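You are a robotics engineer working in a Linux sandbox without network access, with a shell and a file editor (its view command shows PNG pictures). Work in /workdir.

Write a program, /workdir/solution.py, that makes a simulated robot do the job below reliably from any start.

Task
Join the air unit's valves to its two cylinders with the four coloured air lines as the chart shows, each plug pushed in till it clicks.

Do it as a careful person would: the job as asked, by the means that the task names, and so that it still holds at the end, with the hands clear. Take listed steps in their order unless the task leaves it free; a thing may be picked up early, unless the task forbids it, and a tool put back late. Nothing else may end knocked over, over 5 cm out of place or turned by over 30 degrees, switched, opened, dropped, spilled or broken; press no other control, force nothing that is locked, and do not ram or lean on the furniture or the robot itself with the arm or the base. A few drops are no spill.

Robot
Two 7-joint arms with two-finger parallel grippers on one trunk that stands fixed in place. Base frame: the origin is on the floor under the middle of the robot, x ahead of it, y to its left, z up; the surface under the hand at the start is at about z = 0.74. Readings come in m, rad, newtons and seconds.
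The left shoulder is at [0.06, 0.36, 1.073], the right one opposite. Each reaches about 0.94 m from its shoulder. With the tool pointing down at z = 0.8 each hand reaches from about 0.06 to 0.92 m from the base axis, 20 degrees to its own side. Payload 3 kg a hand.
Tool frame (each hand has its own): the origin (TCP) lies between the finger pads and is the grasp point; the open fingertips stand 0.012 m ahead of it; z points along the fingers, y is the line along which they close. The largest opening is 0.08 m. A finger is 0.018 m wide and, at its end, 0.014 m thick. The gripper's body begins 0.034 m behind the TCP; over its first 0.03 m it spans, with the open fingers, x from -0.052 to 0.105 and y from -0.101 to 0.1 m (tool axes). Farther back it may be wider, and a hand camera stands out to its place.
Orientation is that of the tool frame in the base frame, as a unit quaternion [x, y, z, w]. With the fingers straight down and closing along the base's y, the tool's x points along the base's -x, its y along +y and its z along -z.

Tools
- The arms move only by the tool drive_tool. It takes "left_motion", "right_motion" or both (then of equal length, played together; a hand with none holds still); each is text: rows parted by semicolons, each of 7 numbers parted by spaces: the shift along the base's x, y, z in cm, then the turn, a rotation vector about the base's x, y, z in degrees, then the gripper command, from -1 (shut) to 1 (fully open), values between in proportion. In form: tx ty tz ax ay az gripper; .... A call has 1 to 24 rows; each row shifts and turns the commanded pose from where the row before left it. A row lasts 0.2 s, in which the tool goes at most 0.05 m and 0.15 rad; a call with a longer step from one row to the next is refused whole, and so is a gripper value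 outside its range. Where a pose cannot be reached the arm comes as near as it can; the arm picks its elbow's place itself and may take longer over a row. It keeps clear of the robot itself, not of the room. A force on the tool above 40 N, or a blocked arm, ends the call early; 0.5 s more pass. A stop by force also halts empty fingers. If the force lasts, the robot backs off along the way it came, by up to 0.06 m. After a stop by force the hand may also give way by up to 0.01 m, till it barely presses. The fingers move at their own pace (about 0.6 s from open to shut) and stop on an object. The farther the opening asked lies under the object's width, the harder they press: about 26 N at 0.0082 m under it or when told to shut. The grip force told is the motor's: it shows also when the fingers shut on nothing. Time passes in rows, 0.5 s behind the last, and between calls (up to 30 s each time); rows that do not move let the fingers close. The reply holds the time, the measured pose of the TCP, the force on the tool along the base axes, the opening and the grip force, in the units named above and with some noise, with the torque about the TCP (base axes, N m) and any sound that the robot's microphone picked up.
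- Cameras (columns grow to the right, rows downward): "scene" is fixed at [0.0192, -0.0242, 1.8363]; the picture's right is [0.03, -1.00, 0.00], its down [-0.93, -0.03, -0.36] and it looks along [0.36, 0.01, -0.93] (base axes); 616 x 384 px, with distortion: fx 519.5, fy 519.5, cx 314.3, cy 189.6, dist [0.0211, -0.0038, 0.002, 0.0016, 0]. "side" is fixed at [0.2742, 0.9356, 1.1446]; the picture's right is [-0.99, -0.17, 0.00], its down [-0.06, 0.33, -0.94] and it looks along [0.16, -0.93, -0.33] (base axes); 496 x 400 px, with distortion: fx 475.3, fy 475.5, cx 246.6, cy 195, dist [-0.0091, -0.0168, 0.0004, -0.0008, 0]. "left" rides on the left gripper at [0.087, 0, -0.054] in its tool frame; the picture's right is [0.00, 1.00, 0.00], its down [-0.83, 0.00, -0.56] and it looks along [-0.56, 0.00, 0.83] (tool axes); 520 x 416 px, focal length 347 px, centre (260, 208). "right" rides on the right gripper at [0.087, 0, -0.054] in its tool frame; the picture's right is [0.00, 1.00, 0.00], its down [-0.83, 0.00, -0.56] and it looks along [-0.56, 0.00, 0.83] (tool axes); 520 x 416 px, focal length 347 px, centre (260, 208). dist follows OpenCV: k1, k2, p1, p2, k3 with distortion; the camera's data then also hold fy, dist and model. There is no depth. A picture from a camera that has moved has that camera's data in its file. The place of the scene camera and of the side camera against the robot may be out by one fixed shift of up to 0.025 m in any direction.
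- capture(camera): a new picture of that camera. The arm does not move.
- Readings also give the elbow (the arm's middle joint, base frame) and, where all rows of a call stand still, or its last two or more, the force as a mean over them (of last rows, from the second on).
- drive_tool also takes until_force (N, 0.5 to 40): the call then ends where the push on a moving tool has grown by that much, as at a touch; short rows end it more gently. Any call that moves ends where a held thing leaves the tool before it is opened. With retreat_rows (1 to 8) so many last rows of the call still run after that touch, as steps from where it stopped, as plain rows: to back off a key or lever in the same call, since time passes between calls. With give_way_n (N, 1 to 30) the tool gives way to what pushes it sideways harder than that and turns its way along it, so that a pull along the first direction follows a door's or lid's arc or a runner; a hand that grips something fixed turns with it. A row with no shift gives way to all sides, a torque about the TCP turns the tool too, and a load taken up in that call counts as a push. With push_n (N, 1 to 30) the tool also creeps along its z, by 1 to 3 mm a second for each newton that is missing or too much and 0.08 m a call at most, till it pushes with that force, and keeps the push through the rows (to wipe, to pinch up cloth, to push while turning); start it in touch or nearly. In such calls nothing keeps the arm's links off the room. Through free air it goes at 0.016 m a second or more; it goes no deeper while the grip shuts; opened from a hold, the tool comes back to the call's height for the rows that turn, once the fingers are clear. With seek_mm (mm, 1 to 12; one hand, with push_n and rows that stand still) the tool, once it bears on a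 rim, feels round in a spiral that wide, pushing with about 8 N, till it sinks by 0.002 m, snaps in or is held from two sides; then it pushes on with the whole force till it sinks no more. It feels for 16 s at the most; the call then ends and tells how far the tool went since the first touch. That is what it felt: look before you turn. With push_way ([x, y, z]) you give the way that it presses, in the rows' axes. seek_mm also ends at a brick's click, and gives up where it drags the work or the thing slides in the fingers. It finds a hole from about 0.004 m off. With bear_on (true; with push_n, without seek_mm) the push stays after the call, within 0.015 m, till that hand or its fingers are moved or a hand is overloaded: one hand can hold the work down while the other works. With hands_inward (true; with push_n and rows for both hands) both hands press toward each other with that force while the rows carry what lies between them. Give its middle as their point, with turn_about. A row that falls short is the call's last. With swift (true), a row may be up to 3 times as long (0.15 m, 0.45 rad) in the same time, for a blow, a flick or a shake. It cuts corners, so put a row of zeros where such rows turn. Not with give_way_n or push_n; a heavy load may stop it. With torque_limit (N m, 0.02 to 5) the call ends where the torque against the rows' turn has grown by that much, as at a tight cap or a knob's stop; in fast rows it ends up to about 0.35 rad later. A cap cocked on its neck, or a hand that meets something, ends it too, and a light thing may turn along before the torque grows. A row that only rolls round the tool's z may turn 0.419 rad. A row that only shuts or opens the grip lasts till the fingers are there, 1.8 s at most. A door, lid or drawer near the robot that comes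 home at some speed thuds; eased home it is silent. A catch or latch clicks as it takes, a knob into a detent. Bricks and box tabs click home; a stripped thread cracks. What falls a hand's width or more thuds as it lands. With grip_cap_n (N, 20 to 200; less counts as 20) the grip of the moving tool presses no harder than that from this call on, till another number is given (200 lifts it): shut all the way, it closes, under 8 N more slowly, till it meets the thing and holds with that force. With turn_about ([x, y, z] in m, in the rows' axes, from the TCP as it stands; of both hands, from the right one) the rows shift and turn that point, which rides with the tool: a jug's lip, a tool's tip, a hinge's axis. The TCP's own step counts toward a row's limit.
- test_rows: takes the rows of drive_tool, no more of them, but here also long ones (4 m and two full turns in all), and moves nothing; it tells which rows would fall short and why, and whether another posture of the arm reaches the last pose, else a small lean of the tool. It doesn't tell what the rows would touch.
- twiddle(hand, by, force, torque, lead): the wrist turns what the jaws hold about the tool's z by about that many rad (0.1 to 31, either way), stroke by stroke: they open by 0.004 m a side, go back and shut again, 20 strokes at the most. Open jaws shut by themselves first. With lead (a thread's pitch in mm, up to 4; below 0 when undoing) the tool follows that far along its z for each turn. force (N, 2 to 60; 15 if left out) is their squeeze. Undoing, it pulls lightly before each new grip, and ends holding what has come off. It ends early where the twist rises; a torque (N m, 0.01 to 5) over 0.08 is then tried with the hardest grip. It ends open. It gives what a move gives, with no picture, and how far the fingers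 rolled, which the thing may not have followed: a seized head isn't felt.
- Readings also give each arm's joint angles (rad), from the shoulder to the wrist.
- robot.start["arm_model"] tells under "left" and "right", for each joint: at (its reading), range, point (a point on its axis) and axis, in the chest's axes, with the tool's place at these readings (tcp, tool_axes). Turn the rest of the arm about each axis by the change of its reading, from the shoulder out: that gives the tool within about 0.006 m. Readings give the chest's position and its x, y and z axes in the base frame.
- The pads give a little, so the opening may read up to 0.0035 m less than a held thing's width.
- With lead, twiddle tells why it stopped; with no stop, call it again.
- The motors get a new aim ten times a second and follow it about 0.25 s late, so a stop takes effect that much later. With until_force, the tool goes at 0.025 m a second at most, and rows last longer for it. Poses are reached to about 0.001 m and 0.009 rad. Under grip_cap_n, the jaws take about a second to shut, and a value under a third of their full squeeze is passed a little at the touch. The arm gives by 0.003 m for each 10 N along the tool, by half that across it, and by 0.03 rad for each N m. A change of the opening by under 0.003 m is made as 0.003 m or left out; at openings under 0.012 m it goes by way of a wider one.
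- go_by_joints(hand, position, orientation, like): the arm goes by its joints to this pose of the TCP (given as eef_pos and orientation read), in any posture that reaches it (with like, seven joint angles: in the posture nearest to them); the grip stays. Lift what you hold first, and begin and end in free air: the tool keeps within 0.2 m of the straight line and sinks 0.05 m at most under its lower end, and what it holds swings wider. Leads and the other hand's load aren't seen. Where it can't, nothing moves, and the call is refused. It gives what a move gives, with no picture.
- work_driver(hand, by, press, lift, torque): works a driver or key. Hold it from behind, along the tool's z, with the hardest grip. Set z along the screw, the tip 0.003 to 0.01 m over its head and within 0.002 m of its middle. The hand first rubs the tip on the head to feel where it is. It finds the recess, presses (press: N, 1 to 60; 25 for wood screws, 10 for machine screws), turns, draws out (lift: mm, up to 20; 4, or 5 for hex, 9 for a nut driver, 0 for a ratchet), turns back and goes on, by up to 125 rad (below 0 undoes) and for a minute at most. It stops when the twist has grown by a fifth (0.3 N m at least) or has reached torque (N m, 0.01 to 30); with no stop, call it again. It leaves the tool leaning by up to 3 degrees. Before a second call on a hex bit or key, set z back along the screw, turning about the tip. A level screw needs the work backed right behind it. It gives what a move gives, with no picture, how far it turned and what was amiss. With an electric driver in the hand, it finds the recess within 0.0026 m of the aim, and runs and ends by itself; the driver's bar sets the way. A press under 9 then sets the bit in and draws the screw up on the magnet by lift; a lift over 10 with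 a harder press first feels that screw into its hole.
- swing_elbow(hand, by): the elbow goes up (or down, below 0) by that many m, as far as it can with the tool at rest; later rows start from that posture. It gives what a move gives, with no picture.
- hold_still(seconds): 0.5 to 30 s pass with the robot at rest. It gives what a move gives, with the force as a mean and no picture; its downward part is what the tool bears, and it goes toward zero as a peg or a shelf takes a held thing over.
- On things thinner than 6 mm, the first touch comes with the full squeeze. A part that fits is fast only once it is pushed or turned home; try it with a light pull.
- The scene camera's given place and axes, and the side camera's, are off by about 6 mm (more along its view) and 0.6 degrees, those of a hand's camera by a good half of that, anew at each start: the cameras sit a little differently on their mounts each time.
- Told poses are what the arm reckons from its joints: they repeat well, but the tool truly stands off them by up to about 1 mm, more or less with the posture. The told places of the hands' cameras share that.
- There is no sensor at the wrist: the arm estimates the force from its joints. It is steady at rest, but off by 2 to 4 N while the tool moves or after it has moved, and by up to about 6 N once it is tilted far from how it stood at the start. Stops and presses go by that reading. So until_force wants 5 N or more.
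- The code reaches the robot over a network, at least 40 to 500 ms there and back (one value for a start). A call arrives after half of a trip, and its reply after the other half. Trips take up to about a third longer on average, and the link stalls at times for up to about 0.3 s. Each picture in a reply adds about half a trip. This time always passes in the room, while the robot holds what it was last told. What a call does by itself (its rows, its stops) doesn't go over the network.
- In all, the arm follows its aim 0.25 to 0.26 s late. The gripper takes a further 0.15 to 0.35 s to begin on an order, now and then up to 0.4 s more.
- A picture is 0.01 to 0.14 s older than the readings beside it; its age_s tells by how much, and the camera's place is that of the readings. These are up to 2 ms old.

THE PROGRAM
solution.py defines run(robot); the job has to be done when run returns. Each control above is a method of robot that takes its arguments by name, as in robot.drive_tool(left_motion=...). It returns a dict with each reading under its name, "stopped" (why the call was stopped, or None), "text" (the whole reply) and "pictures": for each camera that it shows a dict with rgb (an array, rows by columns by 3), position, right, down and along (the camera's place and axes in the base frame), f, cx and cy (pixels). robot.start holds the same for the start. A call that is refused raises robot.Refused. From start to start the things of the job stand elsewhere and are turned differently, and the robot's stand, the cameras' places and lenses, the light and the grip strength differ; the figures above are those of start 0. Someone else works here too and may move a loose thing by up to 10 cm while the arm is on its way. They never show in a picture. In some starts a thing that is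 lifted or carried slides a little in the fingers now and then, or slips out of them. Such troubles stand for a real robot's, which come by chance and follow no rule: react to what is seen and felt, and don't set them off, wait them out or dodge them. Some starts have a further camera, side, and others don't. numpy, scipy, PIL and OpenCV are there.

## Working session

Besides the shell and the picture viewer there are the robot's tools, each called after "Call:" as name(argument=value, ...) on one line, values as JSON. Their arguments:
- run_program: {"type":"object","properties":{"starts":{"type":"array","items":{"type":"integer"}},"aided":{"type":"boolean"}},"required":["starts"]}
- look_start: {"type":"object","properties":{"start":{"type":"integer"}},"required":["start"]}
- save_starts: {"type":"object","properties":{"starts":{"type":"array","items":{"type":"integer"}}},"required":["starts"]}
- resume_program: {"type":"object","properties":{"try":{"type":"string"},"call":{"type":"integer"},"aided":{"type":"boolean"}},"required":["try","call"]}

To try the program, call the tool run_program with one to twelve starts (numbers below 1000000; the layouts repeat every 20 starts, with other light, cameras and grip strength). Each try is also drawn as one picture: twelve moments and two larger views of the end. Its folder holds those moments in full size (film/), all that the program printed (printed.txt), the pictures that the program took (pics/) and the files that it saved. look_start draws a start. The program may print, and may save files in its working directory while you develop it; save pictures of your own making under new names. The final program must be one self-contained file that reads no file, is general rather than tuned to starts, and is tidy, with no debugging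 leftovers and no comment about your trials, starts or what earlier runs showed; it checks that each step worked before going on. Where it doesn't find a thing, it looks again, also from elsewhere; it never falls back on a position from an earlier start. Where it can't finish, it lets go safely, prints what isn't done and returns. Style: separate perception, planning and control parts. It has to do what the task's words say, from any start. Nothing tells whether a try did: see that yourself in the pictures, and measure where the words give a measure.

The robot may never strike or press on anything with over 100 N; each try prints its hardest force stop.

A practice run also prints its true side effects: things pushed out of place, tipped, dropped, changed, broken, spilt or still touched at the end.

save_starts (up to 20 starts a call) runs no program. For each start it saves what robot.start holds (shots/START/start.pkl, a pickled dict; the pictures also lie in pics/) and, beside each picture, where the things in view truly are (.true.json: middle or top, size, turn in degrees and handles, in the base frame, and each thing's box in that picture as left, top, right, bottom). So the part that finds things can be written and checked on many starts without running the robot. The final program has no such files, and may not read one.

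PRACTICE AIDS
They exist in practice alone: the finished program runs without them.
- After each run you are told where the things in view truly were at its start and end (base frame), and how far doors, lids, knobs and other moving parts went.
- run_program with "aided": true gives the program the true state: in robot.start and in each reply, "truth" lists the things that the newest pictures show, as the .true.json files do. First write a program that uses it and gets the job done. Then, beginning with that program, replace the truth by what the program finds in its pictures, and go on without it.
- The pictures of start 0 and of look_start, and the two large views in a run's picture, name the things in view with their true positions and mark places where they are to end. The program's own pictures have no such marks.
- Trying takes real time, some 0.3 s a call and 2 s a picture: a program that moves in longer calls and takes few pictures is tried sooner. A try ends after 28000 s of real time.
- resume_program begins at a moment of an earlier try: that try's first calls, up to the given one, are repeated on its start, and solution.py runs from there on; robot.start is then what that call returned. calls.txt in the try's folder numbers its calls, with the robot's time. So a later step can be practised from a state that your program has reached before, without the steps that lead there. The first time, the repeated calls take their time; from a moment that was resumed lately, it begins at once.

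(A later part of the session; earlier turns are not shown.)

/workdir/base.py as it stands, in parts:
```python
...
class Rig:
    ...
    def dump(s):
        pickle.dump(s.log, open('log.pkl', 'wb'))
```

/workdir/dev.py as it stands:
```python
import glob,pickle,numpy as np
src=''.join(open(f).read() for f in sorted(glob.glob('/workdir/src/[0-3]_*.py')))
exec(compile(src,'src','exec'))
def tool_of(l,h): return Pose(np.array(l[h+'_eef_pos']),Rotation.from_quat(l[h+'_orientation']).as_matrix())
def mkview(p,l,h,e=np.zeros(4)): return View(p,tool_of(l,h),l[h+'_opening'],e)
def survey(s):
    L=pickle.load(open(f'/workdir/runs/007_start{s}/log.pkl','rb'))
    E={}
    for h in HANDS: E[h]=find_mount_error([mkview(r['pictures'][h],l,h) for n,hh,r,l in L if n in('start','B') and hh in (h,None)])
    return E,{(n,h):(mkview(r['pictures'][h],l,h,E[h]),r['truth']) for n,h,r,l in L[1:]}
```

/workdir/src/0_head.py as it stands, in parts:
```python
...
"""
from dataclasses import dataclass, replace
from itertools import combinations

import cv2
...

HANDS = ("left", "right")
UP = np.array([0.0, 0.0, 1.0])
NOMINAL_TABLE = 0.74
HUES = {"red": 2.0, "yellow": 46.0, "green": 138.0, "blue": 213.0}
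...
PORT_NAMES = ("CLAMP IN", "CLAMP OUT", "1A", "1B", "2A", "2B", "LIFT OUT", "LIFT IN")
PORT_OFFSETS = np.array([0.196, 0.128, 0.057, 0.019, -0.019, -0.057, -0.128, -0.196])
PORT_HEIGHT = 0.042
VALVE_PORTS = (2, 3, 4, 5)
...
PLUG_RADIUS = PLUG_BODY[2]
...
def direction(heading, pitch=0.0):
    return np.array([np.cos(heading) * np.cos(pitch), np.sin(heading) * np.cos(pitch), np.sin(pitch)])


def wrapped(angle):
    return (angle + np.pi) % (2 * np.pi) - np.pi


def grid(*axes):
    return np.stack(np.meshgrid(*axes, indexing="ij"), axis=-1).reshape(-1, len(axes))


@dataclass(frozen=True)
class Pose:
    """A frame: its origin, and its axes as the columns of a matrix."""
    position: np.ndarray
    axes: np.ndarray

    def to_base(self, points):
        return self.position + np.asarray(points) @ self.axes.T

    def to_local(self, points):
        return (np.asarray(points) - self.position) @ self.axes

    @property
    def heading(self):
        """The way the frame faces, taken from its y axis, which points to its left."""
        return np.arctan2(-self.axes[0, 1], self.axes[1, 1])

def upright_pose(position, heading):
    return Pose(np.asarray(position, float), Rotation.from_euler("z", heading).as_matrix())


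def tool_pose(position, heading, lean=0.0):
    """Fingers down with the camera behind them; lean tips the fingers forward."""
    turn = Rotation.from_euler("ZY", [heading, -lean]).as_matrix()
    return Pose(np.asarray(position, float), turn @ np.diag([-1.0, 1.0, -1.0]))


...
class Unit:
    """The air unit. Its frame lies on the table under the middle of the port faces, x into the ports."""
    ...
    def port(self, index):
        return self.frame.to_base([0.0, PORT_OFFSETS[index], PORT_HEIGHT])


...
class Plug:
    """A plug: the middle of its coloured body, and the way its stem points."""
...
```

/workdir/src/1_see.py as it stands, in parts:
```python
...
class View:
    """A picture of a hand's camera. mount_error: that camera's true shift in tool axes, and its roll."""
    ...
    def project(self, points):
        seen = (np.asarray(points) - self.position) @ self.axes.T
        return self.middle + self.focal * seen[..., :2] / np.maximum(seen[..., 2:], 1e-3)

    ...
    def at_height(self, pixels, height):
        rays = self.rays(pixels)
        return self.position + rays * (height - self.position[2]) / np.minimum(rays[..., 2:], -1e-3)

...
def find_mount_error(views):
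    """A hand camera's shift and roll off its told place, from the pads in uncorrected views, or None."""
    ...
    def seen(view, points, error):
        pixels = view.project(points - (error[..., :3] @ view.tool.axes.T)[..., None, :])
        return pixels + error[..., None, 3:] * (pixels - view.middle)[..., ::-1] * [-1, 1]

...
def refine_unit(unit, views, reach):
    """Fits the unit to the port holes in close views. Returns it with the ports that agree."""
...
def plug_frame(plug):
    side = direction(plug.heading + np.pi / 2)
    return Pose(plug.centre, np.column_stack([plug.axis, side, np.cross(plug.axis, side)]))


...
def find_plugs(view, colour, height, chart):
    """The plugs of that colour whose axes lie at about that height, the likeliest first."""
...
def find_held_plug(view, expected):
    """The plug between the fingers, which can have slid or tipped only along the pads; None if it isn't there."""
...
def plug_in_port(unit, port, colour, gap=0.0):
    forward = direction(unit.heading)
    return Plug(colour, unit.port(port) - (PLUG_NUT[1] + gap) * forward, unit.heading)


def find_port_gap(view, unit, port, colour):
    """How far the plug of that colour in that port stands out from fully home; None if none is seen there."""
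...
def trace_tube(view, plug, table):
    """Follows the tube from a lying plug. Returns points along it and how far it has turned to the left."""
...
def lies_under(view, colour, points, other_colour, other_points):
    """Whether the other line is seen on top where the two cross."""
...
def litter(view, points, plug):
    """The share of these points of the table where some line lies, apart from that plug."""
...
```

View /workdir/runs/006_start0/pics/040_side.png

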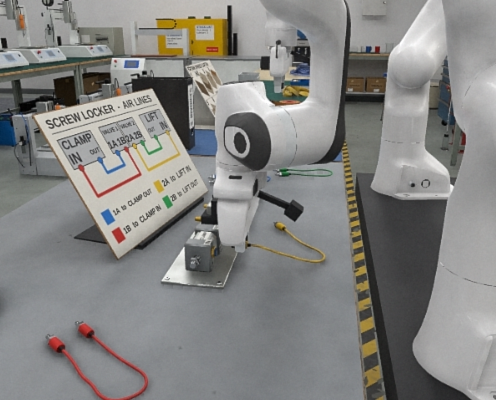

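```bash
cd /workdir && grep -h -i -E "allow|joint 7|wrist" runs/00[3-6]*/printed.txt | cut -c1-600 | head -12; python3 - <<'E'
import pickle,glob
for f in sorted(glob.glob('/workdir/runs/007_start2[01]/log.pkl')):
    L=pickle.load(open(f,'rb'))
    for n,h,r,l in L:
        print(n,h,{k:v for k,v in l.items() if 'allow' in k or 'right_joint' in k or k=='right_eef_pos'})
E
cat runs/003_start0/printed.txt | cut -c1-300 | head -50
```

```text
left_wrist_torque: [0.14, -0.08, 0.17]
right_wrist_torque: [-0.27, 0.33, 0.12]
right joints allow a turn about the tool's z of: [3.316, -4.363]
dict_keys(['stopped', 'text', 'time', 'left_eef_pos', 'left_orientation', 'left_contact_force', 'left_wrist_torque', 'left_opening', 'left_finger_force', 'left_joint angles', 'left_elbow', 'right_eef_pos', 'right_orientation', 'right_contact_force', 'right_wrist_torque', 'right_opening', 'right_finger_force', 'right_joint angles', 'right_elbow', "right joints allow a turn about the tool's z of", 'chest position', 'chest axes', 'truth', 'pictures'])
left_wrist_torque: [0.08, -0.14, -0.02]
right_wrist_torque: [-0.32, -0.09, 0.16]
left joints allow a turn about the tool's z of: [5.236, -1.92]
left_wrist_torque: [0.2, 0.14, 0.12]
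right_wrist_torque: [-0.4, -0.15, 0.19]
left joints allow a turn about the tool's z of: [5.236, -1.92]
left_wrist_torque: [0.18, -0.11, 0.17]
right_wrist_torque: [-0.33, -0.32, 0.14]
start None {'right_eef_pos': [0.5884, -0.2266, 1.072], 'right_joint angles': [0.169, -0.007, 0.079, 2.075, 0.0, 1.075, 0.248]}
B left {'right_eef_pos': [0.3299, -0.3001, 1.0996], 'right_joint angles': [0.171, -0.929, 0.038, 2.766, 0.031, 1.302, 0.187], "left joints allow a turn about the tool's z of": [4.887, -2.793], "right joints allow a turn about the tool's z of": [2.793, -4.887]}
B right {'right_eef_pos': [0.3299, -0.3001, 1.0996], 'right_joint angles': [0.171, -0.929, 0.038, 2.766, 0.031, 1.302, 0.187], "left joints allow a turn about the tool's z of": [4.887, -2.793], "right joints allow a turn about the tool's z of": [2.793, -4.887]}
chart left {'right_eef_pos': [0.4499, -0.3594, 0.951], 'right_joint angles': [0.084, -0.281, -0.087, 2.723, -0.038, 0.698, 0.03], "left joints allow a turn about the tool's z of": [4.712, -2.094], "right joints allow a turn about the tool's z of": [2.793, -4.363]}
C right {'right_eef_pos': [0.4499, -0.3594, 0.951], 'right_joint angles': [0.084, -0.281, -0.087, 2.723, -0.038, 0.698, 0.03], "left joints allow a turn about the tool's z of": [4.712, -2.094], "right joints allow a turn about the tool's z of": [2.793, -4.363]}
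D left {'right_eef_pos': [0.4502, -0.2009, 0.9194], 'right_joint angles': [0.25, -0.11, 0.14, 2.648, 0.026, 0.604, 0.368], "left joints allow a turn about the tool's z of": [4.014, -1.745], "right joints allow a turn about the tool's z of": [1.745, -4.014]}
D right {'right_eef_pos': [0.4502, -0.2009, 0.9194], 'right_joint angles': [0.25, -0.11, 0.14, 2.648, 0.026, 0.604, 0.368], "left joints allow a turn about the tool's z of": [4.014, -1.745], "right joints allow a turn about the tool's z of": [1.745, -4.014]}
start None {'right_eef_pos': [0.6184, -0.2167, 1.0746], 'right_joint angles': [0.162, 0.084, 0.091, 1.955, -0.009, 1.103, 0.258]}
B left {'right_eef_pos': [0.3315, -0.3, 1.0994], 'right_joint angles': [0.164, -0.923, 0.045, 2.765, 0.038, 1.3, 0.182], "left joints allow a turn about the tool's z of": [4.887, -2.793], "right joints allow a turn about the tool's z of": [2.793, -4.887]}
B right {'right_eef_pos': [0.3315, -0.3, 1.0994], 'right_joint angles': [0.164, -0.923, 0.045, 2.765, 0.038, 1.3, 0.182], "left joints allow a turn about the tool's z of": [4.887, -2.793], "right joints allow a turn about the tool's z of": [2.793, -4.887]}
chart left {'right_eef_pos': [0.4481, -0.3594, 0.9514], 'right_joint angles': [0.073, -0.288, -0.077, 2.73, -0.033, 0.698, 0.028], "left joints allow a turn about the tool's z of": [4.538, -2.094], "right joints allow a turn about the tool's z of": [2.793, -4.363]}
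C right {'right_eef_pos': [0.4481, -0.3594, 0.9514], 'right_joint angles': [0.073, -0.288, -0.077, 2.73, -0.033, 0.698, 0.028], "left joints allow a turn about the tool's z of": [4.538, -2.094], "right joints allow a turn about the tool's z of": [2.793, -4.363]}
D left {'right_eef_pos': [0.4504, -0.2003, 0.9196], 'right_joint angles': [0.239, -0.11, 0.152, 2.646, 0.03, 0.602, 0.368], "left joints allow a turn about the tool's z of": [4.014, -1.745], "right joints allow a turn about the tool's z of": [1.745, -4.014]}
D right {'right_eef_pos': [0.4504, -0.2003, 0.9196], 'right_joint angles': [0.239, -0.11, 0.152, 2.646, 0.03, 0.602, 0.368], "left joints allow a turn about the tool's z of": [4.014, -1.745], "right joints allow a turn about the tool's z of": [1.745, -4.014]}
move right aim [ 0.4  -0.45  1.05] at [ 0.3992 -0.4495  1.0501] F [1.8 2.8 1.3] open 0.08 0.1 None [] t 2.0
time: 2.0
left_eef_pos: [0.594, 0.2558, 1.0596]
left_orientation: [0.001, 1.0, 0.0, -0.001]
left_contact_force: [1.0, 0.4, 2.5]
left_wrist_torque: [0.14, -0.08, 0.17]
left_opening: 0.08
left_finger_force: 0.0
left_joint angles: [0.138, 0.002, 0.054, 2.098, 0.0, 1.044, 0.192]
left_elbow: [0.1411, 0.3438, 1.389]
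right_eef_pos: [0.3992, -0.4495, 1.0501]
right_orientation: [0.0, 1.0, 0.002, 0.002]
right_contact_force: [1.8, 2.8, 1.3]
right_wrist_torque: [-0.27, 0.33, 0.12]
right_opening: 0.08
right_finger_force: 0.1
right_joint angles: [-0.094, -0.609, -0.159, 2.702, -0.101, 1.04, -0.175]
right_elbow: [-0.054, -0.3622, 1.3791]
right joints allow a turn about the tool's z of: [3.316, -4.363]
chest position: [0.0, 0.0001, 1.0732]
chest axes: [[1.0, -0.0001, -0.0001], [0.0001, 1.0, -0.0001], [0.0001, 0.0001, 1.0]]
dict_keys(['stopped', 'text', 'time', 'left_eef_pos', 'left_orientation', 'left_contact_force', 'left_wrist_torque', 'left_opening', 'left_finger_force', 'left_joint angles', 'left_elbow', 'right_eef_pos', 'right_orientation', 'right_contact_force', 'right_wrist_torque', 'right_opening', 'right_fing
move left aim [0.45 0.2  1.05] at [0.4497 0.2002 1.049 ] F [-0.4  0.   1.2] open 0.08 0.1 None [] t 3.4
move left aim [0.45 0.   1.05] at [ 4.4940e-01 -7.0000e-04  1.0508e+00] F [0.3 0.  0.1] open 0.08 0.1 None [] t 5.2
move left aim [0.42 0.   0.92] at [4.207e-01 2.000e-04 9.199e-01] F [ 0.6 -0.1  1.6] open 0.08 0.0 None [] t 6.9
move left aim [0.38 0.   0.84] at [3.805e-01 4.000e-04 8.402e-01] F [1.3 0.3 1. ] open 0.08 0.1 None [] t 8.3
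move left aim [0.38 0.15 0.84] at [0.3799 0.1501 0.8399] F [0.2 0.4 1.9] open 0.08 0.2 None [] t 9.9
move left aim [0.38 0.15 0.79] at [0.3802 0.1502 0.7896] F [ 1.  -0.4  1.3] open 0.08 0.0 None [] t 11.1
move left aim [0.38 0.07 0.79] at [0.3792 0.0692 0.7902] F [ 0.5 -1.7  1.8] open 0.08 0.1 None [] t 12.6
move left aim [0.38 0.   0.79] at [3.800e-01 3.000e-04 7.899e-01] F [0.9 0.3 1.7] open 0.08 0.0 None [] t 13.8
move left aim [ 0.38 -0.07  0.79] at [ 0.3804 -0.0703  0.7902] F [-0.1 -0.6  1.7] open 0.08 0.0 None [] t 15.1
move left aim [ 0.38 -0.15  0.79] at [ 0.3797 -0.1501  0.79  ] F [ 1.6  0.2 -0.2] open 0.08 0.0 None [] t 16.3
move left aim [ 0.38 -0.15  0.86] at [ 0.3803 -0.1495  0.8598] F [0.5 0.2 1.2] open 0.08 0.1 None [] t 17.6
move left aim [ 0.47 -0.15  0.88] at [ 0.4699 -0.15    0.88  ] F [-0.1 -1.3  0.9] open 0.08 0.0 None [] t 18.9
move left aim [0.47 0.   0.88] at [4.699e-01 1.000e-04 8.803e-01] F [ 2.3 -0.6  0.8] open 0.08 0.1 None [] t 20.6
move left aim [0.47 0.15 0.88] at [0.4696 0.1502 0.8792] F [ 0.9 -2.6  1.6] open 0.08 0.1 None [] t 22.3
move left aim [0.46  0.316 0.88 ] at [0.4604 0.3168 0.8809] F [ 2.2 -0.2  1.4] open 0.08 0.0 None [] t 24.1
move left aim [0.46  0.316 0.8  ] at [0.4602 0.3148 0.8002] F [-0.1 -0.4  0.5] open 0.08 0.1 None [] t 25.6
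move left aim [0.5   0.316 0.8  ] at [0.4996 0.3162 0.7995] F [ 0.4 -0.2  0.9] open 0.08 0.0 None [] t 26.6
taken
dict_keys(['stopped', 'text', 'taken', 'truth', 'pictures'])
```

```bash
cd /workdir && python3 - <<'E'
import re
h=open('src/0_head.py').read()
h=h.replace('''from dataclasses import dataclass, replace
from itertools import combinations
''','''from collections import Counter
from dataclasses import dataclass, replace
''')
h=h.replace('''HANDS = ("left", "right")
''','''HANDS = ("left", "right")
SIDES = {"left": 1, "right": -1}
''')
h=h.replace('''        return (np.asarray(points) - self.position) @ self.axes

''','''        return (np.asarray(points) - self.position) @ self.axes

    def shifted(self, shift):
        return Pose(self.position + shift, self.axes)

''')
h=h.replace('''        return self.frame.to_base([0.0, PORT_OFFSETS[index], PORT_HEIGHT])
''','''        return self.frame.to_base([0.0, PORT_OFFSETS[index], PORT_HEIGHT])
''')
h=h.rstrip('\n')+'''


@dataclass(frozen=True)
class LooseEnd:
    """A plug on the table, the view that shows it, and the tube as far as it could be followed.

    curl tells to which side of the plug the line bends, from 1 (left) to -1 (right).
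    """
    plug: Plug
    view: "View"
    tube: np.ndarray
    curl: float


'''
open('src/0_head.py','w').write(h)

s=open('src/1_see.py').read()
s=s.rstrip('\n')+'''


def find_loose_ends(views, colour, unit, chart, filled_ports):
    """The ends of that line which lie on the table, each from the view that shows it best."""
    sightings = []
    for view in views:
        in_ports = [view.at_height(view.project(plug_in_port(unit, port, colour).centre), unit.table + PLUG_RADIUS)
                    for port in filled_ports]
        sightings += [(view, plug) for plug in find_plugs(view, colour, unit.table + PLUG_RADIUS, chart)
                      if all(np.linalg.norm(plug.centre - point) > 0.015 for point in in_ports)]
    distinct = []
    for view, plug in sorted(sightings, key=lambda s: np.linalg.norm(s[1].centre - s[0].position)):
        if all(view is seen_in or np.linalg.norm(plug.centre - other.centre) > 0.013 for seen_in, other in distinct):
            distinct.append((view, plug))
    ends = []
    for view, plug in distinct:
        tube, turn = trace_tube(view, plug, unit.table)
        offsets = [plug_frame(plug).to_local(other.centre)[1] for _, other in distinct if other is not plug]
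        curl = -turn / np.pi if len(tube) >= 30 or not offsets else offsets[0] / 0.03
        ends.append(LooseEnd(plug, view, tube, float(np.clip(curl, -1, 1))))
    return ends


'''
open('src/1_see.py','w').write(s)
E
cat > src/2_plan.py <<'E'
# ======================================================================================
# Planning
# ======================================================================================

SHOULDER = np.array([0.06, 0.36])
ARM_REACH = 0.78
LEAN = np.radians(6)            # lifts the gripper's front over the valves' buttons
GRIP_POINT = np.array([-0.002, 0.0, 0.0076])    # the TCP in the frame of a plug that is held as planned
HOVER = 0.09
HANG_HEIGHT = 0.37              # a line held at this height hangs free of the table

# The unit's left half as blocks on the table: (x from, x to, y from, y to, top).
UNIT_BLOCKS = ((-0.022, 0.088, 0.0, 0.25, 0.004), (0.009, 0.057, 0.115, 0.21, 0.055), (0.022, 0.042, 0.21, 0.24, 0.04),
               (0.009, 0.085, 0.0, 0.078, 0.056), (0.022, 0.05, 0.0, 0.076, 0.087))
CHART_BLOCKS = ((-0.11, 0.16, -0.22, 0.22, 0.07), (-0.06, 0.16, -0.22, 0.22, 0.14),
                (-0.02, 0.16, -0.22, 0.22, 0.21), (0.02, 0.16, -0.22, 0.22, 0.28))


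# ---- Room to move ---------------------------------------------------------------------

def wrist_heading(hand, pose):
    """The tool's heading, counted the way round that the wrist can turn, and what is left of its range."""
    x, y = pose.position[:2] - SHOULDER * [1, SIDES[hand]]
    middle = np.arctan2(y, x) - SIDES[hand] * np.radians(45)
    turn = wrapped(pose.heading - middle)
    return middle + turn, np.radians(155) - abs(turn)


def stretch(hand, pose):
    return np.linalg.norm(pose.position[:2] - SHOULDER * [1, SIDES[hand]])


def within_reach(hand, pose):
    return stretch(hand, pose) < ARM_REACH and wrist_heading(hand, pose)[1] > 0


def poses_between(hand, start, end, spacing):
    """Evenly spaced poses from start to end."""
    swing = (wrist_heading(hand, end)[0] - wrist_heading(hand, start)[0]) * UP
    tilt = (Rotation.from_rotvec(-swing) * Rotation.from_matrix(end.axes @ start.axes.T)).as_rotvec()
    shift = end.position - start.position
    count = int(np.ceil(max(np.linalg.norm(shift) / spacing, np.linalg.norm(swing + tilt) / 0.125, 1)))
    return [Pose(start.position + share * shift,
                 (Rotation.from_rotvec(share * swing) * Rotation.from_rotvec(share * tilt)).as_matrix() @ start.axes)
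            for share in np.linspace(0, 1, count + 1)]


def hand_underside(opening):
    """Points on the fingers, the gripper's body, its camera and the wrist, in tool axes."""
    def sheet(x_from, x_to, half_width, z):
        return grid(np.linspace(x_from, x_to, int((x_to - x_from) / 0.008) + 2),
                    np.linspace(-half_width, half_width, int(half_width / 0.004) + 2), [z])

    finger = np.vstack([grid([-0.009, 0, 0.009], [0, 0.007, 0.014], [0.012]), grid([-0.011, 0.011], [0.018], [-0.005]),
                        grid([-0.012, 0.012], [0.025], [-0.02])]) + [0, opening / 2, 0]
    wrist = [[0.09 * np.cos(a), 0.09 * np.sin(a), z] for a in np.arange(0, 6.2, 0.3) for z in (-0.1, -0.2)]
    return np.vstack([finger, finger * [1, -1, 1], sheet(-0.032, 0.032, 0.102, -0.034),
                      sheet(-0.052, -0.036, 0.04, -0.04), sheet(0.065, 0.105, 0.025, -0.036), wrist])


class Room:
    """What the hands must keep off: the unit, the plugs in its ports and the chart."""

    def __init__(self, unit, chart, filled_ports):
        self.unit = unit
        blocks = [*UNIT_BLOCKS, *[(x0, x1, -y1, -y0, top) for x0, x1, y0, y1, top in UNIT_BLOCKS]]
        blocks += [(0.0, 0.009, y - 0.009, y + 0.009, 0.051) for y in PORT_OFFSETS]
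        blocks += [(-0.036, 0.0, y - 0.0075, y + 0.0075, 0.0495) for y in PORT_OFFSETS[sorted(filled_ports)]]
        self.solids = [(unit.frame, np.array(blocks))] + ([(chart.frame, np.array(CHART_BLOCKS))] if chart else [])

    def distance(self, points):
        """From the nearest of these points to the nearest block; below 0 inside one."""
        nearest = np.inf
        for frame, blocks in self.solids:
            x, y, z = frame.to_local(points).T[..., None]
            gaps = np.stack([np.maximum(blocks[:, 0] - x, x - blocks[:, 1]),
                             np.maximum(blocks[:, 2] - y, y - blocks[:, 3]), z - blocks[:, 4]])
            nearest = min(nearest, (np.linalg.norm(np.maximum(gaps, 0), axis=0) + np.minimum(gaps.max(0), 0)).min())
        return nearest

    def clearance(self, pose, opening):
        return self.distance(pose.to_base(hand_underside(opening)))

    def spot(self, x, y, z, heading=0.0, lean=LEAN):
        """A pose of the tool, given in the unit's frame."""
        return tool_pose(self.unit.frame.to_base([x, y, z]), self.unit.heading + heading, lean)

    def raised(self, pose, height):
        return pose.shifted(max(0.0, self.unit.table + height - pose.position[2]) * UP)

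    def route(self, hand, start, end):
        """Up, across and down, no higher than it has to be."""
        for height in (0.075, 0.12, 0.2, HANG_HEIGHT):
            across = [self.raised(start, height), self.raised(end, height)]
            if all(self.clearance(pose, 0.04) > 0.012 for pose in poses_between(hand, *across, 0.02)):
                break
        return [*across, end]


# ---- Grasps ---------------------------------------------------------------------------

@dataclass(frozen=True)
class Grasp:
    pose: Pose
    opening: float
    cost: float


def plan_grasp(hand, plug, view, room, backward=False):
    """The best way to take a lying plug, or None.

    The fingers may come down askew, as the plug turns into line when they shut.
    """
    grasps = []
    for skew, along in grid(np.radians([0, -12, 12, -24, 24, -36, 36]), [0.0, -0.003, 0.003]):
        pose = tool_pose(plug_frame(plug).to_base(GRIP_POINT + [along, 0, 0]), plug.heading + skew + backward * np.pi, LEAN)
        if not within_reach(hand, pose):
            continue
        width = 2 * (PLUG_RADIUS / np.cos(skew) + 0.009 * abs(np.tan(skew)))
        for play in (0.012, 0.007):
            opening = width + play
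            clearance = room.clearance(pose, opening)
            if clearance < 0.002:
                continue
            swept = grid(np.linspace(-0.01, 0.01, 9), np.linspace(0.006, opening / 2 + 0.015, 10), [0.012])
            swept = pose.to_base(np.vstack([swept, swept * [1, -1, 1]]))
            cost = (abs(skew) + 60 * abs(along) + 30 * (0.012 - play) + 150 * max(0.0, 0.008 - clearance)
                    + 12 * litter(view, swept, plug))
            grasps.append(Grasp(pose, opening, cost))
    return min(grasps, key=lambda grasp: grasp.cost, default=None)


def held_plug(tool, colour):
    """Where a plug is that this tool holds as planned."""
    return Plug(colour, upright_pose(tool.position, tool.heading).to_base(-GRIP_POINT), tool.heading)


def seating_pose(room, port, tool, plug):
    """The tool's pose with the plug that it now holds home in that port; None if the grip doesn't allow it."""
    home = plug_frame(plug_in_port(room.unit, port, plug.colour))
    grip = plug_frame(plug).to_local(tool.position)
    pitch = np.clip(plug.pitch, -np.radians(8), np.radians(3))
    pose = tool_pose(home.to_base(grip), room.unit.heading, LEAN - pitch)
    firm = -0.011 < grip[0] < 0.005 and grip[2] < 0.011 and abs(plug.pitch - pitch) < np.radians(4)
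    return pose if firm and room.clearance(pose, 2 * PLUG_RADIUS) > 0.001 else None


# ---- Carrying a line ------------------------------------------------------------------

def lifting_route(room, grasp):
    """Draws a line away from the unit's end and up, till it hangs, then to the front of the unit."""
    x, y, _ = room.unit.frame.to_local(grasp.position)
    if x < -0.07:
        return [grasp.shifted(0.05 * UP), room.spot(max(x, -0.1), y, HANG_HEIGHT)]
    clear = np.sign(y) * max(abs(y), 0.37)
    beside = Pose(room.spot(x, clear, 0.12).position, grasp.axes)
    return [grasp.shifted(0.05 * UP), beside, room.spot(min(x, 0.08), clear, HANG_HEIGHT), room.spot(-0.07, clear, HANG_HEIGHT)]


def landing_route(room, first, second):
    """Lowers a hanging line before its first port so that its other plug comes to lie before the second."""
    span = PORT_OFFSETS[second] - PORT_OFFSETS[first]
    aside = np.sign(span) * np.interp(abs(span), [0.07, 0.18], [0.07, 0.15])
    y = PORT_OFFSETS[first]
    return [room.spot(-0.065, y + aside, HANG_HEIGHT), room.spot(-0.065, y + aside, 0.31),
            room.spot(-0.15, y + 0.75 * aside, 0.215), room.spot(-0.15, y, 0.095)]


def landing_zone(room, first, second):
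    """Points of the table that the line will cover as it comes down."""
    near, far = PORT_OFFSETS[first], PORT_OFFSETS[second]
    far += np.sign(far - near) * 0.07
    return room.unit.frame.to_base(grid(np.linspace(-0.19, -0.06, 8), np.linspace(near, far, 12), [0.0]))


# ---- What to do next ------------------------------------------------------------------

@dataclass(frozen=True)
class Move:
    """Take this end with this hand to this port."""
    end: LooseEnd
    hand: str
    port: int
    cost: float


def plan_moves(ends, room, lines, filled_ports, failures):
    """All ways to get one more plug in, the best first. ends holds each colour's loose ends."""
    moves = []
    for colour, ports in lines.items():
        others = [end for other in ends if other != colour for end in ends[other]]
        for end in ends[colour]:
            buried = any(lies_under(end.view, colour, own.tube, other.plug.colour, other.tube)
                         for own in ends[colour] for other in others)
            for hand in HANDS:
                grasp = plan_grasp(hand, end.plug, end.view, room)
                for port, other_port in (ports, ports[::-1]):
                    if grasp is None or port in filled_ports:
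                        continue
                    poses = [grasp.pose, room.spot(-0.02, PORT_OFFSETS[port], PORT_HEIGHT)]
                    cost = grasp.cost + 2.5 * buried + 1.5 * failures[colour, port, hand]
                    if other_port not in filled_ports:
                        poses += landing_route(room, port, other_port)
                        cost += 3 + landing_cost(end, others, room, (port, other_port), lines, filled_ports)
                    if all(within_reach(hand, pose) for pose in poses):
                        moves.append(Move(end, hand, port, cost + 2 * max(stretch(hand, pose) for pose in poses)))
    return sorted(moves, key=lambda move: move.cost)


def landing_cost(end, others, room, ports, lines, filled_ports):
    """Against a line curling the wrong way, other lines in the way, and a long line going over a short one's ports."""
    first, second = ports
    wrong_curl = (1 - end.curl * np.sign(PORT_OFFSETS[second] - PORT_OFFSETS[first])) / 2
    zone = landing_zone(room, first, second)[:, None, :2]
    in_the_way = any(np.linalg.norm(zone - other.tube[:, :2], axis=2).min() < 0.025 for other in others)
    covers = any(port not in filled_ports for port in range(min(ports) + 1, max(ports)))
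    return 4 * wrong_curl + 3 * in_the_way + 2.5 * covers + 0.6 * (first not in VALVE_PORTS)


E
cat > src/3_act.py <<'E'
# ======================================================================================
# Control
# ======================================================================================

class Setback(Exception):
    """A step did not work; the message says what was seen or felt."""


def steps_along(hand, poses, spacing):
    """The (shift, turn) of each row that takes the hand through these poses."""
    path = poses[:1]
    for pose in poses[1:]:
        if pose is poses[-1] or not np.allclose(np.c_[pose.position, pose.axes], np.c_[path[-1].position, path[-1].axes]):
            path += poses_between(hand, path[-1], pose, spacing)[1:]
    return [np.r_[end.position - start.position, Rotation.from_matrix(end.axes @ start.axes.T).as_rotvec()]
            for start, end in zip(path, path[1:])]


class Arms:
    """Both arms with their grippers, cameras and the microphone."""
    ROW_SECONDS = 0.2
    ROWS_PER_CALL = 24
    ROWS_PER_SWING = 5
    FULL_OPENING = 0.08

    def __init__(self, robot):
        self.robot = robot
        self.reading = robot.start
        self.asked_opening = {hand: self.FULL_OPENING for hand in HANDS}
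        self.mount_error = {hand: np.zeros(4) for hand in HANDS}
        self.clicks = 0

    def pose(self, hand):
        return Pose(np.array(self.reading[f"{hand}_eef_pos"]),
                    Rotation.from_quat(self.reading[f"{hand}_orientation"]).as_matrix())

    def opening(self, hand):
        return self.reading[f"{hand}_opening"]

    def snapshot(self, hand):
        """A new picture with the readings that belong to it."""
        return self.robot.capture(camera=hand)["pictures"][hand], self.pose(hand), self.opening(hand)

    def look(self, hand):
        return View(*self.snapshot(hand), self.mount_error[hand])

    def drive(self, steps, **options):
        """Plays each hand's steps, all hands together. Returns why that ended early, or None."""
        count = max(map(len, steps.values()))
        for first in range(0, count, self.ROWS_PER_CALL):
            motions = {}
            for hand, own in steps.items():
                rows = (own + [np.zeros(6)] * count)[first:min(first + self.ROWS_PER_CALL, count)]
                grip = 2 * self.asked_opening[hand] / self.FULL_OPENING - 1
                motions[f"{hand}_motion"] = "; ".join(
                    " ".join(f"{value:.4f}" for value in (*row[:3] * 100, *np.degrees(row[3:]), grip)) for row in rows)
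            self.reading = self.robot.drive_tool(**motions, **options)
            heard = [line for line in self.reading["text"].splitlines() if line.startswith("heard")]
            self.clicks += any("snap" in line or "click" in line for line in heard)
            if self.reading["stopped"]:
                return self.reading["stopped"]
        return None

    def follow(self, routes, speed=0.22, settle=0, steady=False, **options):
        """Takes each hand through its poses. Returns why that ended early, or None.

        With steady, each change of speed is spread over one swing of a hanging line, which keeps it calm.
        """
        steps = {}
        for hand, route in routes.items():
            own = steps_along(hand, [self.pose(hand), *route], speed * self.ROW_SECONDS)
            if steady:
                spread = np.ones(self.ROWS_PER_SWING) / self.ROWS_PER_SWING
                own = list(np.apply_along_axis(np.convolve, 0, np.array(own), spread))
            steps[hand] = own + [np.zeros(6)] * settle
        return self.drive(steps, **options)

    def go(self, routes, **options):
        """Like follow, for hands that have to arrive."""
        stopped = self.follow(routes, **options)
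        for hand, route in routes.items():
            miss = np.linalg.norm(self.pose(hand).position - route[-1].position)
            if stopped or miss > 0.008:
                raise Setback(f"the {hand} hand ended {miss:.3f} m short ({stopped or 'no stop was told'})")

    def set_opening(self, hand, opening):
        self.asked_opening[hand] = opening
        self.drive({hand: [np.zeros(6)] * 3})

    def push(self, hand, way, force):
        """Presses that way, feeling round for a hole, till the tool sinks no more."""
        self.drive({hand: [np.zeros(6)] * 3}, push_n=force, seek_mm=5, push_way=[float(part) for part in way])


E
cat > src/4_job.py <<'E'
# ======================================================================================
# The job
# ======================================================================================

class Job:
    MOST_ROUNDS = 22
    # Where the left hand looks from, the right one opposite: (x, y, height, lean in degrees).
    UNIT_LOOKOUTS = ((0.33, 0.30, 0.36, 0), (0.40, 0.18, 0.36, 0), (0.28, 0.18, 0.40, -5), (0.48, 0.25, 0.38, 0))
    LINE_LOOKOUTS = ((-0.14, 0.28, 0.39, -4), (-0.14, 0.46, 0.36, -14), (-0.08, 0.17, 0.33, -16), (0.02, 0.42, 0.36, -6))
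    CHART_LOOKOUTS = ((-0.05, 0.0, 0.41, 22), (0.0, 0.06, 0.40, 16), (-0.1, -0.06, 0.38, 26), (-0.12, 0.1, 0.41, 22))

    def __init__(self, robot):
        self.arms = Arms(robot)
        self.unit = self.chart = None
        self.filled_ports = set()
        self.failures = Counter()

    @property
    def room(self):
        return Room(self.unit, self.chart, self.filled_ports)

    def open_lines(self):
        return {colour: ports for colour, ports in self.chart.lines.items() if not self.filled_ports >= set(ports)}

    def do(self):
        self.find_unit()
        self.measure_unit()
        self.read_chart()
        for _ in range(self.MOST_ROUNDS):
            if not self.open_lines():
                break
            ends = self.find_lines()
            moves = plan_moves(ends, self.room, self.open_lines(), self.filled_ports, self.failures)
            log('moves', [(m.end.plug.colour, m.hand, m.port, round(m.cost, 2), round(m.end.curl, 1)) for m in moves[:6]])
            if not moves:
                raise Setback("no loose plug can be reached")
            move = moves[0]
            try:
                self.make(move)
            except Setback as setback:
                print(f"{move.end.plug.colour} to {PORT_NAMES[move.port]}: {setback}")
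                self.failures[move.end.plug.colour, move.port, move.hand] += 1
                self.let_go(move.hand)
        self.find_lines()

    # ---- Getting about ----------------------------------------------------------------

    def travel(self, targets, **options):
        self.arms.go({hand: self.room.route(hand, self.arms.pose(hand), target) for hand, target in targets.items()},
                     **options)

    def travel_alone(self, hand, target):
        """Takes this hand there while the other one goes out of its way."""
        other = HANDS[hand == "left"]
        self.travel({hand: target, other: self.room.spot(-0.14, 0.52 * SIDES[other], HANG_HEIGHT)}, settle=1)

    def look_with_both(self, x, y, height, lean):
        self.travel({hand: self.room.spot(x, y * SIDES[hand], height, lean=np.radians(lean)) for hand in HANDS}, settle=1)
        return [self.arms.look(hand) for hand in HANDS]

    # ---- Looking ----------------------------------------------------------------------

    def find_unit(self):
        arms = self.arms
        snapshots = {hand: [arms.snapshot(hand)] for hand in HANDS}
        for x, y, height, lean in self.UNIT_LOOKOUTS:
            arms.go({hand: [tool_pose([x, y * SIDES[hand], NOMINAL_TABLE + height], 0.0, np.radians(lean))]
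                     for hand in HANDS}, settle=1)
            errors = {}
            for hand in HANDS:
                snapshots[hand].append(arms.snapshot(hand))
                errors[hand] = find_mount_error([View(*snapshot, np.zeros(4)) for snapshot in snapshots[hand]])
            arms.mount_error.update({hand: error for hand, error in errors.items() if error is not None})
            self.unit = find_unit([View(*snapshots[hand][-1], arms.mount_error[hand]) for hand in HANDS]) or self.unit
            if self.unit and all(error is not None for error in errors.values()):
                return
        if self.unit is None:
            raise Setback("the air unit was not found")

    def measure_unit(self):
        for x, y, height in ((-0.05, 0.15, 0.15), (-0.03, 0.17, 0.12), (-0.07, 0.16, 0.18)):
            views = self.look_with_both(x, y, height, 0)
            unit, ports = refine_unit(self.unit, views, 0.012)
            unit, ports = refine_unit(unit, views, 0.004)
            log('unit', self.unit.frame.position.round(4), '->', unit.frame.position.round(4), round(np.degrees(unit.heading), 2), ports)
            if len(ports) >= 4:
                self.unit = unit
                return
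        raise Setback("the unit's ports were not seen clearly")

    def read_chart(self):
        for x, y, height, lean in self.CHART_LOOKOUTS:
            self.travel_alone("left", self.room.spot(x, y, height, lean=np.radians(lean)))
            self.chart = read_chart(self.arms.look("left"), self.unit.table)
            if self.chart:
                log('chart', self.unit.frame.to_local(self.chart.frame.position).round(3), round(np.degrees(self.chart.frame.heading)), self.chart.lines)
                return
        raise Setback("the chart could not be read")

    def find_lines(self):
        """The loose ends of each unfinished line."""
        views = []
        for lookout in self.LINE_LOOKOUTS:
            views += self.look_with_both(*lookout)
            ends = {colour: find_loose_ends(views, colour, self.unit, self.chart, self.filled_ports)
                    for colour in self.open_lines()}
            log('ends', {c: [(*self.unit.frame.to_local(e.plug.centre)[:2].round(3).tolist(), round(np.degrees(e.plug.heading))) for e in E] for c, E in ends.items()})
            if all(len(ends[colour]) >= len(set(ports) - self.filled_ports) for colour, ports in self.open_lines().items()):
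                break
        return ends

    # ---- One plug ---------------------------------------------------------------------

    def make(self, move):
        hand, colour = move.hand, move.end.plug.colour
        grasp = self.pick_up(hand, move.end)
        other_port, = set(self.chart.lines[colour]) - {move.port}
        if other_port not in self.filled_ports:
            landing = landing_route(self.room, move.port, other_port)
            self.arms.go({hand: lifting_route(self.room, grasp.pose)}, speed=0.18, steady=True)
            self.arms.go({hand: landing[:1]}, speed=0.2, steady=True)
            self.arms.go({hand: landing[1:]}, speed=0.14, steady=True)
        self.plug_in(hand, colour, move.port)

    def pick_up(self, hand, end):
        arms, room, plug = self.arms, self.room, end.plug
        grasp = plan_grasp(hand, plug, end.view, room)
        arms.asked_opening[hand] = 0.04
        self.travel_alone(hand, grasp.pose.shifted(HOVER * UP))
        view = arms.look(hand)
        near = [seen for seen in find_plugs(view, plug.colour, plug.centre[2], self.chart)
                if np.linalg.norm(seen.centre - plug.centre) < 0.015 and abs(wrapped(seen.heading - plug.heading)) < 0.5]
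        grasp = plan_grasp(hand, near[0], view, room) if near else None
        if grasp is None:
            raise Setback("from close by, the plug is not where it was seen")
        log('grasp', plug.colour, 'moved', (1000 * (near[0].centre - plug.centre)[:2]).round(1), 'skew', round(np.degrees(wrapped(grasp.pose.heading - near[0].heading))), 'open', round(grasp.opening, 3), 'cost', round(grasp.cost, 2), 'clear', round(room.clearance(grasp.pose, grasp.opening), 4))
        arms.asked_opening[hand] = grasp.opening
        arms.go({hand: [grasp.pose.shifted(0.03 * UP)]}, speed=0.12, settle=2)
        stopped = arms.follow({hand: [grasp.pose]}, speed=0.025, until_force=8)
        log('down', stopped, (1000 * (arms.pose(hand).position - grasp.pose.position)).round(1))
        if arms.pose(hand).position[2] > grasp.pose.position[2] + 0.003:
            raise Setback("the hand met something on its way down")
        arms.set_opening(hand, 0.0)
        log('opening', arms.opening(hand))
        self.check_grip(hand)
        return grasp

    def holds_plug(self, hand):
        return self.arms.asked_opening[hand] == 0 and self.arms.opening(hand) > 0.009

    def check_grip(self, hand):
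        if not self.holds_plug(hand) or self.arms.opening(hand) > 0.015:
            raise Setback(f"the fingers are {self.arms.opening(hand):.4f} m apart, which is not a plug's width")

    def plug_in(self, hand, colour, port):
        arms, forward = self.arms, direction(self.unit.heading)
        for force in (18, 24, 30):
            self.travel({hand: self.room.spot(-0.05, PORT_OFFSETS[port], 0.075)}, speed=0.12, settle=1)
            self.check_grip(hand)
            plug = find_held_plug(arms.look(hand), held_plug(arms.pose(hand), colour))
            log('held', plug and ((1000 * plug_frame(plug).to_local(arms.pose(hand).position)).round(1), round(np.degrees(plug.pitch), 1)))
            seat = plug and seating_pose(self.room, port, arms.pose(hand), plug)
            if seat is None:
                raise Setback("the plug does not sit well between the fingers")
            before = seat.shifted(-0.018 * forward)
            arms.go({hand: [seat.shifted(-0.024 * forward), before]}, speed=0.06, settle=2)
            clicks = arms.clicks
            stopped = arms.follow({hand: [seat]}, speed=0.01, until_force=7)
            log('touch', (1000 * (arms.pose(hand).position - seat.position)).round(1), arms.clicks - clicks, bool(stopped))
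            if arms.clicks == clicks:
                arms.push(hand, forward, force)
            log('pushed', (1000 * (arms.pose(hand).position - seat.position)).round(1), arms.clicks - clicks, arms.reading['stopped'], arms.reading[hand + '_contact_force'])
            fast = arms.follow({hand: [arms.pose(hand).shifted(-0.006 * forward)]}, speed=0.004, until_force=8)
            log('pulled', (1000 * (arms.pose(hand).position - seat.position)).round(1), bool(fast), arms.reading[hand + '_contact_force'])
            if arms.clicks > clicks and fast:
                self.filled_ports.add(port)
                self.release(hand)
                self.travel({hand: self.room.spot(-0.04, PORT_OFFSETS[port] + 0.02, 0.14, lean=0)}, settle=1)
                gap = find_port_gap(arms.look(hand), self.unit, port, colour)
                log('gap', gap and round(gap * 1000, 1))
                return
            arms.go({hand: [before.shifted(-0.006 * forward)]}, speed=0.03)
        raise Setback("the plug did not click")

    def release(self, hand):
        self.arms.set_opening(hand, 0.024)
        self.arms.go({hand: [self.arms.pose(hand).shifted(0.04 * UP)]}, speed=0.08)

    def let_go(self, hand):
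        if self.holds_plug(hand):
            y = self.unit.frame.to_local(self.arms.pose(hand).position)[1]
            self.travel({hand: self.room.spot(-0.14, y, 0.035)}, speed=0.12)
            self.arms.follow({hand: [self.room.spot(-0.14, y, PLUG_RADIUS + GRIP_POINT[2])]}, speed=0.025, until_force=8)
        self.release(hand)


def run(robot):
    job = Job(robot)
    try:
        job.do()
    except Setback as setback:
        print(f"Not done: {setback}")
E
cat > src/9_dbg.py <<'E'


import pickle as _pk
_LOG, _CALLS, _R = [], [], []
def log(*a):
    _LOG.append(f"[{len(_CALLS)}] " + ' '.join(map(str, a)))
class _Spy:
    def __init__(s, r): s.r = r; s.start = r.start; s.Refused = r.Refused
    def __getattr__(s, n):
        def f(**k):
            o = getattr(s.r, n)(**k)
            _CALLS.append((n, k, {a: b for a, b in o.items() if a != 'pictures'}))
            for l in o['text'].splitlines():
                if l.startswith('heard'): log('   ', l)
            if o['stopped'] and 'as much as was asked' not in o['stopped'] and 'bears again' not in o['stopped']: log('    STOP', o['stopped'])
            return o
        return f
_run = run
_Job = Job.__init__
def _init(self, robot): _Job(self, robot); _R.append(self)
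Job.__init__ = _init
_print = print
def print(*a): log('PRINT', *a); _print(*a)
def run(robot):
    try: _run(_Spy(robot))
    finally:
        j = _R[-1]
        open('log.txt', 'w').write('\n'.join(_LOG) + '\n')
        _pk.dump(dict(calls=_CALLS, mount=j.arms.mount_error, unit=j.unit and (j.unit.frame.position, j.unit.heading), chart=j.chart and (j.chart.frame.position, j.chart.frame.heading, j.chart.lines)), open('log.pkl', 'wb'))
E
cat > build.sh <<'E'
#!/bin/bash
# build.sh dbg | final
cd /workdir
if [ "$1" = final ]; then cat src/[0-4]_*.py | grep -v -E '^\s*log\(' > solution.py; else cat src/[0-4]_*.py src/9_dbg.py > solution.py; fi
python3 -m py_compile solution.py && wc -l solution.py
E
chmod +x build.sh && ./build.sh dbg
cat > t10.py <<'E'
from dev import *
import time,json
U=json.load(open('v/units.json'))
for s in range(20,32):
    E,V=survey(s)
    views=[V['B',h][0] for h in HANDS]
    unit=Unit(upright_pose([*U[str(s%20)],0.74],0))
    chart=read_chart(V['chart','left'][0],0.74)
    t=time.time()
    ends={c:find_loose_ends(views,c,unit,chart,set()) for c in HUES}
    t1=time.time()
    moves=plan_moves(ends,Room(unit,chart,set()),chart.lines,set(),Counter())
    print(s%20,[len(e) for e in ends.values()],[(m.end.plug.colour,m.hand[0],m.port,round(m.cost,1)) for m in moves[:6]],round(t1-t,1),round(time.time()-t1,1))
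E
python3 t10.py
```

```text
1148 solution.py
0 [2, 2, 2, 2] [('green', 'r', 5, np.float64(3.9)), ('blue', 'r', 2, np.float64(4.1)), ('green', 'r', 6, np.float64(4.5)), ('blue', 'r', 1, np.float64(5.2)), ('yellow', 'l', 4, np.float64(6.8)), ('red', 'l', 0, np.float64(7.2))] 0.6 0.4
1 [2, 2, 2, 2] [('green', 'r', 5, np.float64(4.0)), ('blue', 'r', 2, np.float64(4.3)), ('green', 'r', 6, np.float64(4.5)), ('blue', 'r', 1, np.float64(5.3)), ('red', 'l', 3, np.float64(6.7)), ('yellow', 'l', 4, np.float64(6.8))] 0.5 0.4
2 [2, 2, 2, 2] [('blue', 'r', 2, np.float64(4.0)), ('blue', 'l', 2, np.float64(4.5)), ('blue', 'r', 1, np.float64(4.6)), ('blue', 'l', 1, np.float64(5.0)), ('red', 'l', 3, np.float64(6.7)), ('green', 'r', 5, np.float64(6.8))] 0.4 0.5
3 [2, 2, 2, 2] [('green', 'r', 5, np.float64(4.2)), ('green', 'r', 6, np.float64(4.7)), ('blue', 'r', 1, np.float64(5.0)), ('yellow', 'l', 4, np.float64(6.8)), ('yellow', 'r', 4, np.float64(7.0)), ('blue', 'r', 2, np.float64(7.3))] 0.4 0.4
4 [2, 2, 2, 2] [('green', 'r', 5, np.float64(4.2)), ('blue', 'r', 2, np.float64(4.4)), ('green', 'r', 6, np.float64(4.7)), ('blue', 'r', 1, np.float64(5.5)), ('red', 'l', 3, np.float64(6.8)), ('yellow', 'l', 4, np.float64(6.8))] 0.5 0.4
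5 [2, 2, 2, 2] [('green', 'r', 5, np.float64(4.1)), ('green', 'r', 6, np.float64(4.7)), ('blue', 'r', 2, np.float64(4.7)), ('blue', 'l', 2, np.float64(4.9)), ('blue', 'r', 1, np.float64(6.3)), ('blue', 'l', 1, np.float64(6.3))] 0.6 0.4
6 [2, 2, 2, 2] [('blue', 'r', 2, np.float64(4.5)), ('blue', 'l', 2, np.float64(4.6)), ('green', 'r', 6, np.float64(4.9)), ('blue', 'r', 1, np.float64(5.5)), ('blue', 'l', 1, np.float64(5.6)), ('red', 'l', 3, np.float64(6.7))] 0.5 0.5
7 [2, 2, 2, 2] [('green', 'r', 5, np.float64(4.3)), ('blue', 'r', 2, np.float64(4.5)), ('blue', 'l', 2, np.float64(4.7)), ('green', 'r', 6, np.float64(4.9)), ('blue', 'l', 1, np.float64(5.9)), ('blue', 'r', 1, np.float64(5.9))] 0.5 0.4
8 [2, 2, 2, 2] [('blue', 'r', 2, np.float64(4.3)), ('blue', 'l', 2, np.float64(4.4)), ('green', 'r', 6, np.float64(4.6)), ('blue', 'r', 1, np.float64(4.9)), ('blue', 'l', 1, np.float64(4.9)), ('red', 'l', 3, np.float64(6.6))] 0.5 0.5
9 [2, 2, 2, 2] [('blue', 'r', 2, np.float64(4.1)), ('green', 'r', 6, np.float64(4.5)), ('green', 'r', 5, np.float64(4.6)), ('blue', 'r', 1, np.float64(5.3)), ('red', 'l', 3, np.float64(6.7)), ('yellow', 'l', 4, np.float64(6.9))] 0.5 0.4
10 [2, 2, 2, 2] [('blue', 'r', 2, np.float64(4.3)), ('green', 'r', 6, np.float64(4.7)), ('green', 'r', 5, np.float64(5.0)), ('blue', 'r', 1, np.float64(5.2)), ('red', 'l', 3, np.float64(6.8)), ('red', 'l', 0, np.float64(7.5))] 0.5 0.4
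11 [2, 2, 2, 2] [('green', 'r', 5, np.float64(4.2)), ('blue', 'r', 2, np.float64(4.3)), ('green', 'r', 6, np.float64(4.7)), ('yellow', 'l', 7, np.float64(7.7)), ('yellow', 'l', 4, np.float64(7.9)), ('green', 'r', 5, np.float64(8.2))] 0.5 0.4
```

Call:
run_program(starts=[0,23], aided=true)

```text
start 0: the program ran to its end; ended at 755 s after 406 calls; force stops 0; side effects: none; picture: runs/010_start0/film.png
truly, at the start (base frame, m): blue air line middle [0.473, -0.372, 0.743]; blue tube plug middle [0.556, -0.321, 0.747], turned -71.0 degrees; blue tube plug middle [0.57, -0.362, 0.747], turned -71.0 degrees; red air line middle [0.525, 0.463, 0.743]; red tube plug middle [0.617, 0.428, 0.747], turned -124.0 degrees; red tube plug middle [0.592, 0.392, 0.747], turned -124.0 degrees; yellow air line middle [0.363, 0.3, 0.743]; yellow tube plug middle [0.453, 0.338, 0.747], turned -80.0 degrees; yellow tube plug middle [0.461, 0.295, 0.747], turned -80.0 degrees; green air line middle [0.295, -0.468, 0.743]; green tube plug middle [0.381, -0.423, 0.747], turned -75.0 degrees; green tube plug middle [0.392, -0.465, 0.747], turned -75.0 degrees; air line chart middle [0.668, -0.044, 0.875], turned -100.0 degrees; levelling foot middle [0.858, -0.421, 0.775], turned -87.0 degrees; tied tube coil middle [0.85, 0.41, 0.751], turned -160.0 degrees
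truly, at the end (base frame, m): blue air line middle [0.343, 0.091, 0.76]; blue tube plug middle [0.431, 0.118, 0.782], turned -91.0 degrees; blue tube plug middle [0.431, 0.047, 0.782], turned -89.0 degrees; red air line middle [0.307, 0.161, 0.753]; red tube plug middle [0.431, 0.186, 0.782], turned -90.0 degrees; red tube plug middle [0.316, 0.041, 0.747], turned -149.0 degrees; yellow air line middle [0.363, 0.3, 0.743]; yellow tube plug middle [0.453, 0.338, 0.747], turned -80.0 degrees; yellow tube plug middle [0.461, 0.295, 0.747], turned -80.0 degrees; green air line middle [0.245, -0.134, 0.745]; green tube plug middle [0.345, -0.16, 0.747], turned -111.0 degrees; green tube plug middle [0.32, -0.135, 0.749], turned -77.0 degrees
green to 2B: the plug does not sit well between the fingers
blue to 1A: the plug does not sit well between the fingers
blue to 1A: the plug does not sit well between the fingers
green to 2B: the plug does not sit well between the fingers
green to LIFT OUT: the plug does not sit well between the fingers
blue to CLAMP OUT: the plug does not sit well between the fingers
blue to CLAMP OUT: the plug does not sit well between the fingers
green to LIFT OUT: the plug does not sit well between the fingers
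green to 2B: the plug does not sit well between the fingers
blue to 1A: the plug does not sit well between the fingers
blue to 1A: the plug does not sit well between the fingers
green to 2B: the plug does not sit well between the fingers
blue to CLAMP OUT: the plug does not sit well between the fingers
green to LIFT OUT: the plug does not sit well between the fingers
blue to CLAMP OUT: the plug does not sit well between the fingers
blue to 1A: the plug does not sit well between the fingers
blue to 1A: the plug does not sit well between the fingers
blue to 1A: the plug does not sit well between the fingers
red to CLAMP IN: the plug does not sit well between the fingers

start 23: the program ran to its end; ended at 449 s after 239 calls; force stops 0; side effects: none; picture: runs/010_start23/film.png
truly, at the start (base frame, m): blue air line middle [0.601, -0.263, 0.743]; blue tube plug middle [0.692, -0.228, 0.747], turned -82.0 degrees; blue tube plug middle [0.699, -0.271, 0.747], turned -82.0 degrees; red air line middle [0.598, 0.38, 0.743]; red tube plug middle [0.677, 0.439, 0.747], turned -66.0 degrees; red tube plug middle [0.694, 0.399, 0.747], turned -66.0 degrees; yellow air line middle [0.377, 0.24, 0.743]; yellow tube plug middle [0.467, 0.277, 0.747], turned -81.0 degrees; yellow tube plug middle [0.474, 0.234, 0.747], turned -81.0 degrees; green air line middle [0.443, -0.371, 0.743]; green tube plug middle [0.533, -0.335, 0.747], turned -81.0 degrees; green tube plug middle [0.54, -0.378, 0.747], turned -81.0 degrees
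truly, at the end (base frame, m): blue air line middle [0.441, 0.129, 0.761]; blue tube plug middle [0.531, 0.168, 0.782], turned -92.0 degrees; blue tube plug middle [0.531, 0.097, 0.782], turned -90.0 degrees; red air line middle [0.448, 0.145, 0.766]; red tube plug middle [0.531, 0.236, 0.782], turned -89.0 degrees; red tube plug middle [0.531, 0.059, 0.782], turned -91.0 degrees; yellow air line middle [0.447, -0.067, 0.767]; yellow tube plug middle [0.531, 0.021, 0.782], turned -90.0 degrees; yellow tube plug middle [0.531, -0.156, 0.782], turned -90.0 degrees; green air line middle [0.44, -0.052, 0.762]; green tube plug middle [0.531, -0.017, 0.782], turned -90.0 degrees; green tube plug middle [0.531, -0.088, 0.782], turned -90.0 degrees
blue to CLAMP OUT: the plug does not sit well between the fingers
red to CLAMP IN: the plug does not sit well between the fingers
```

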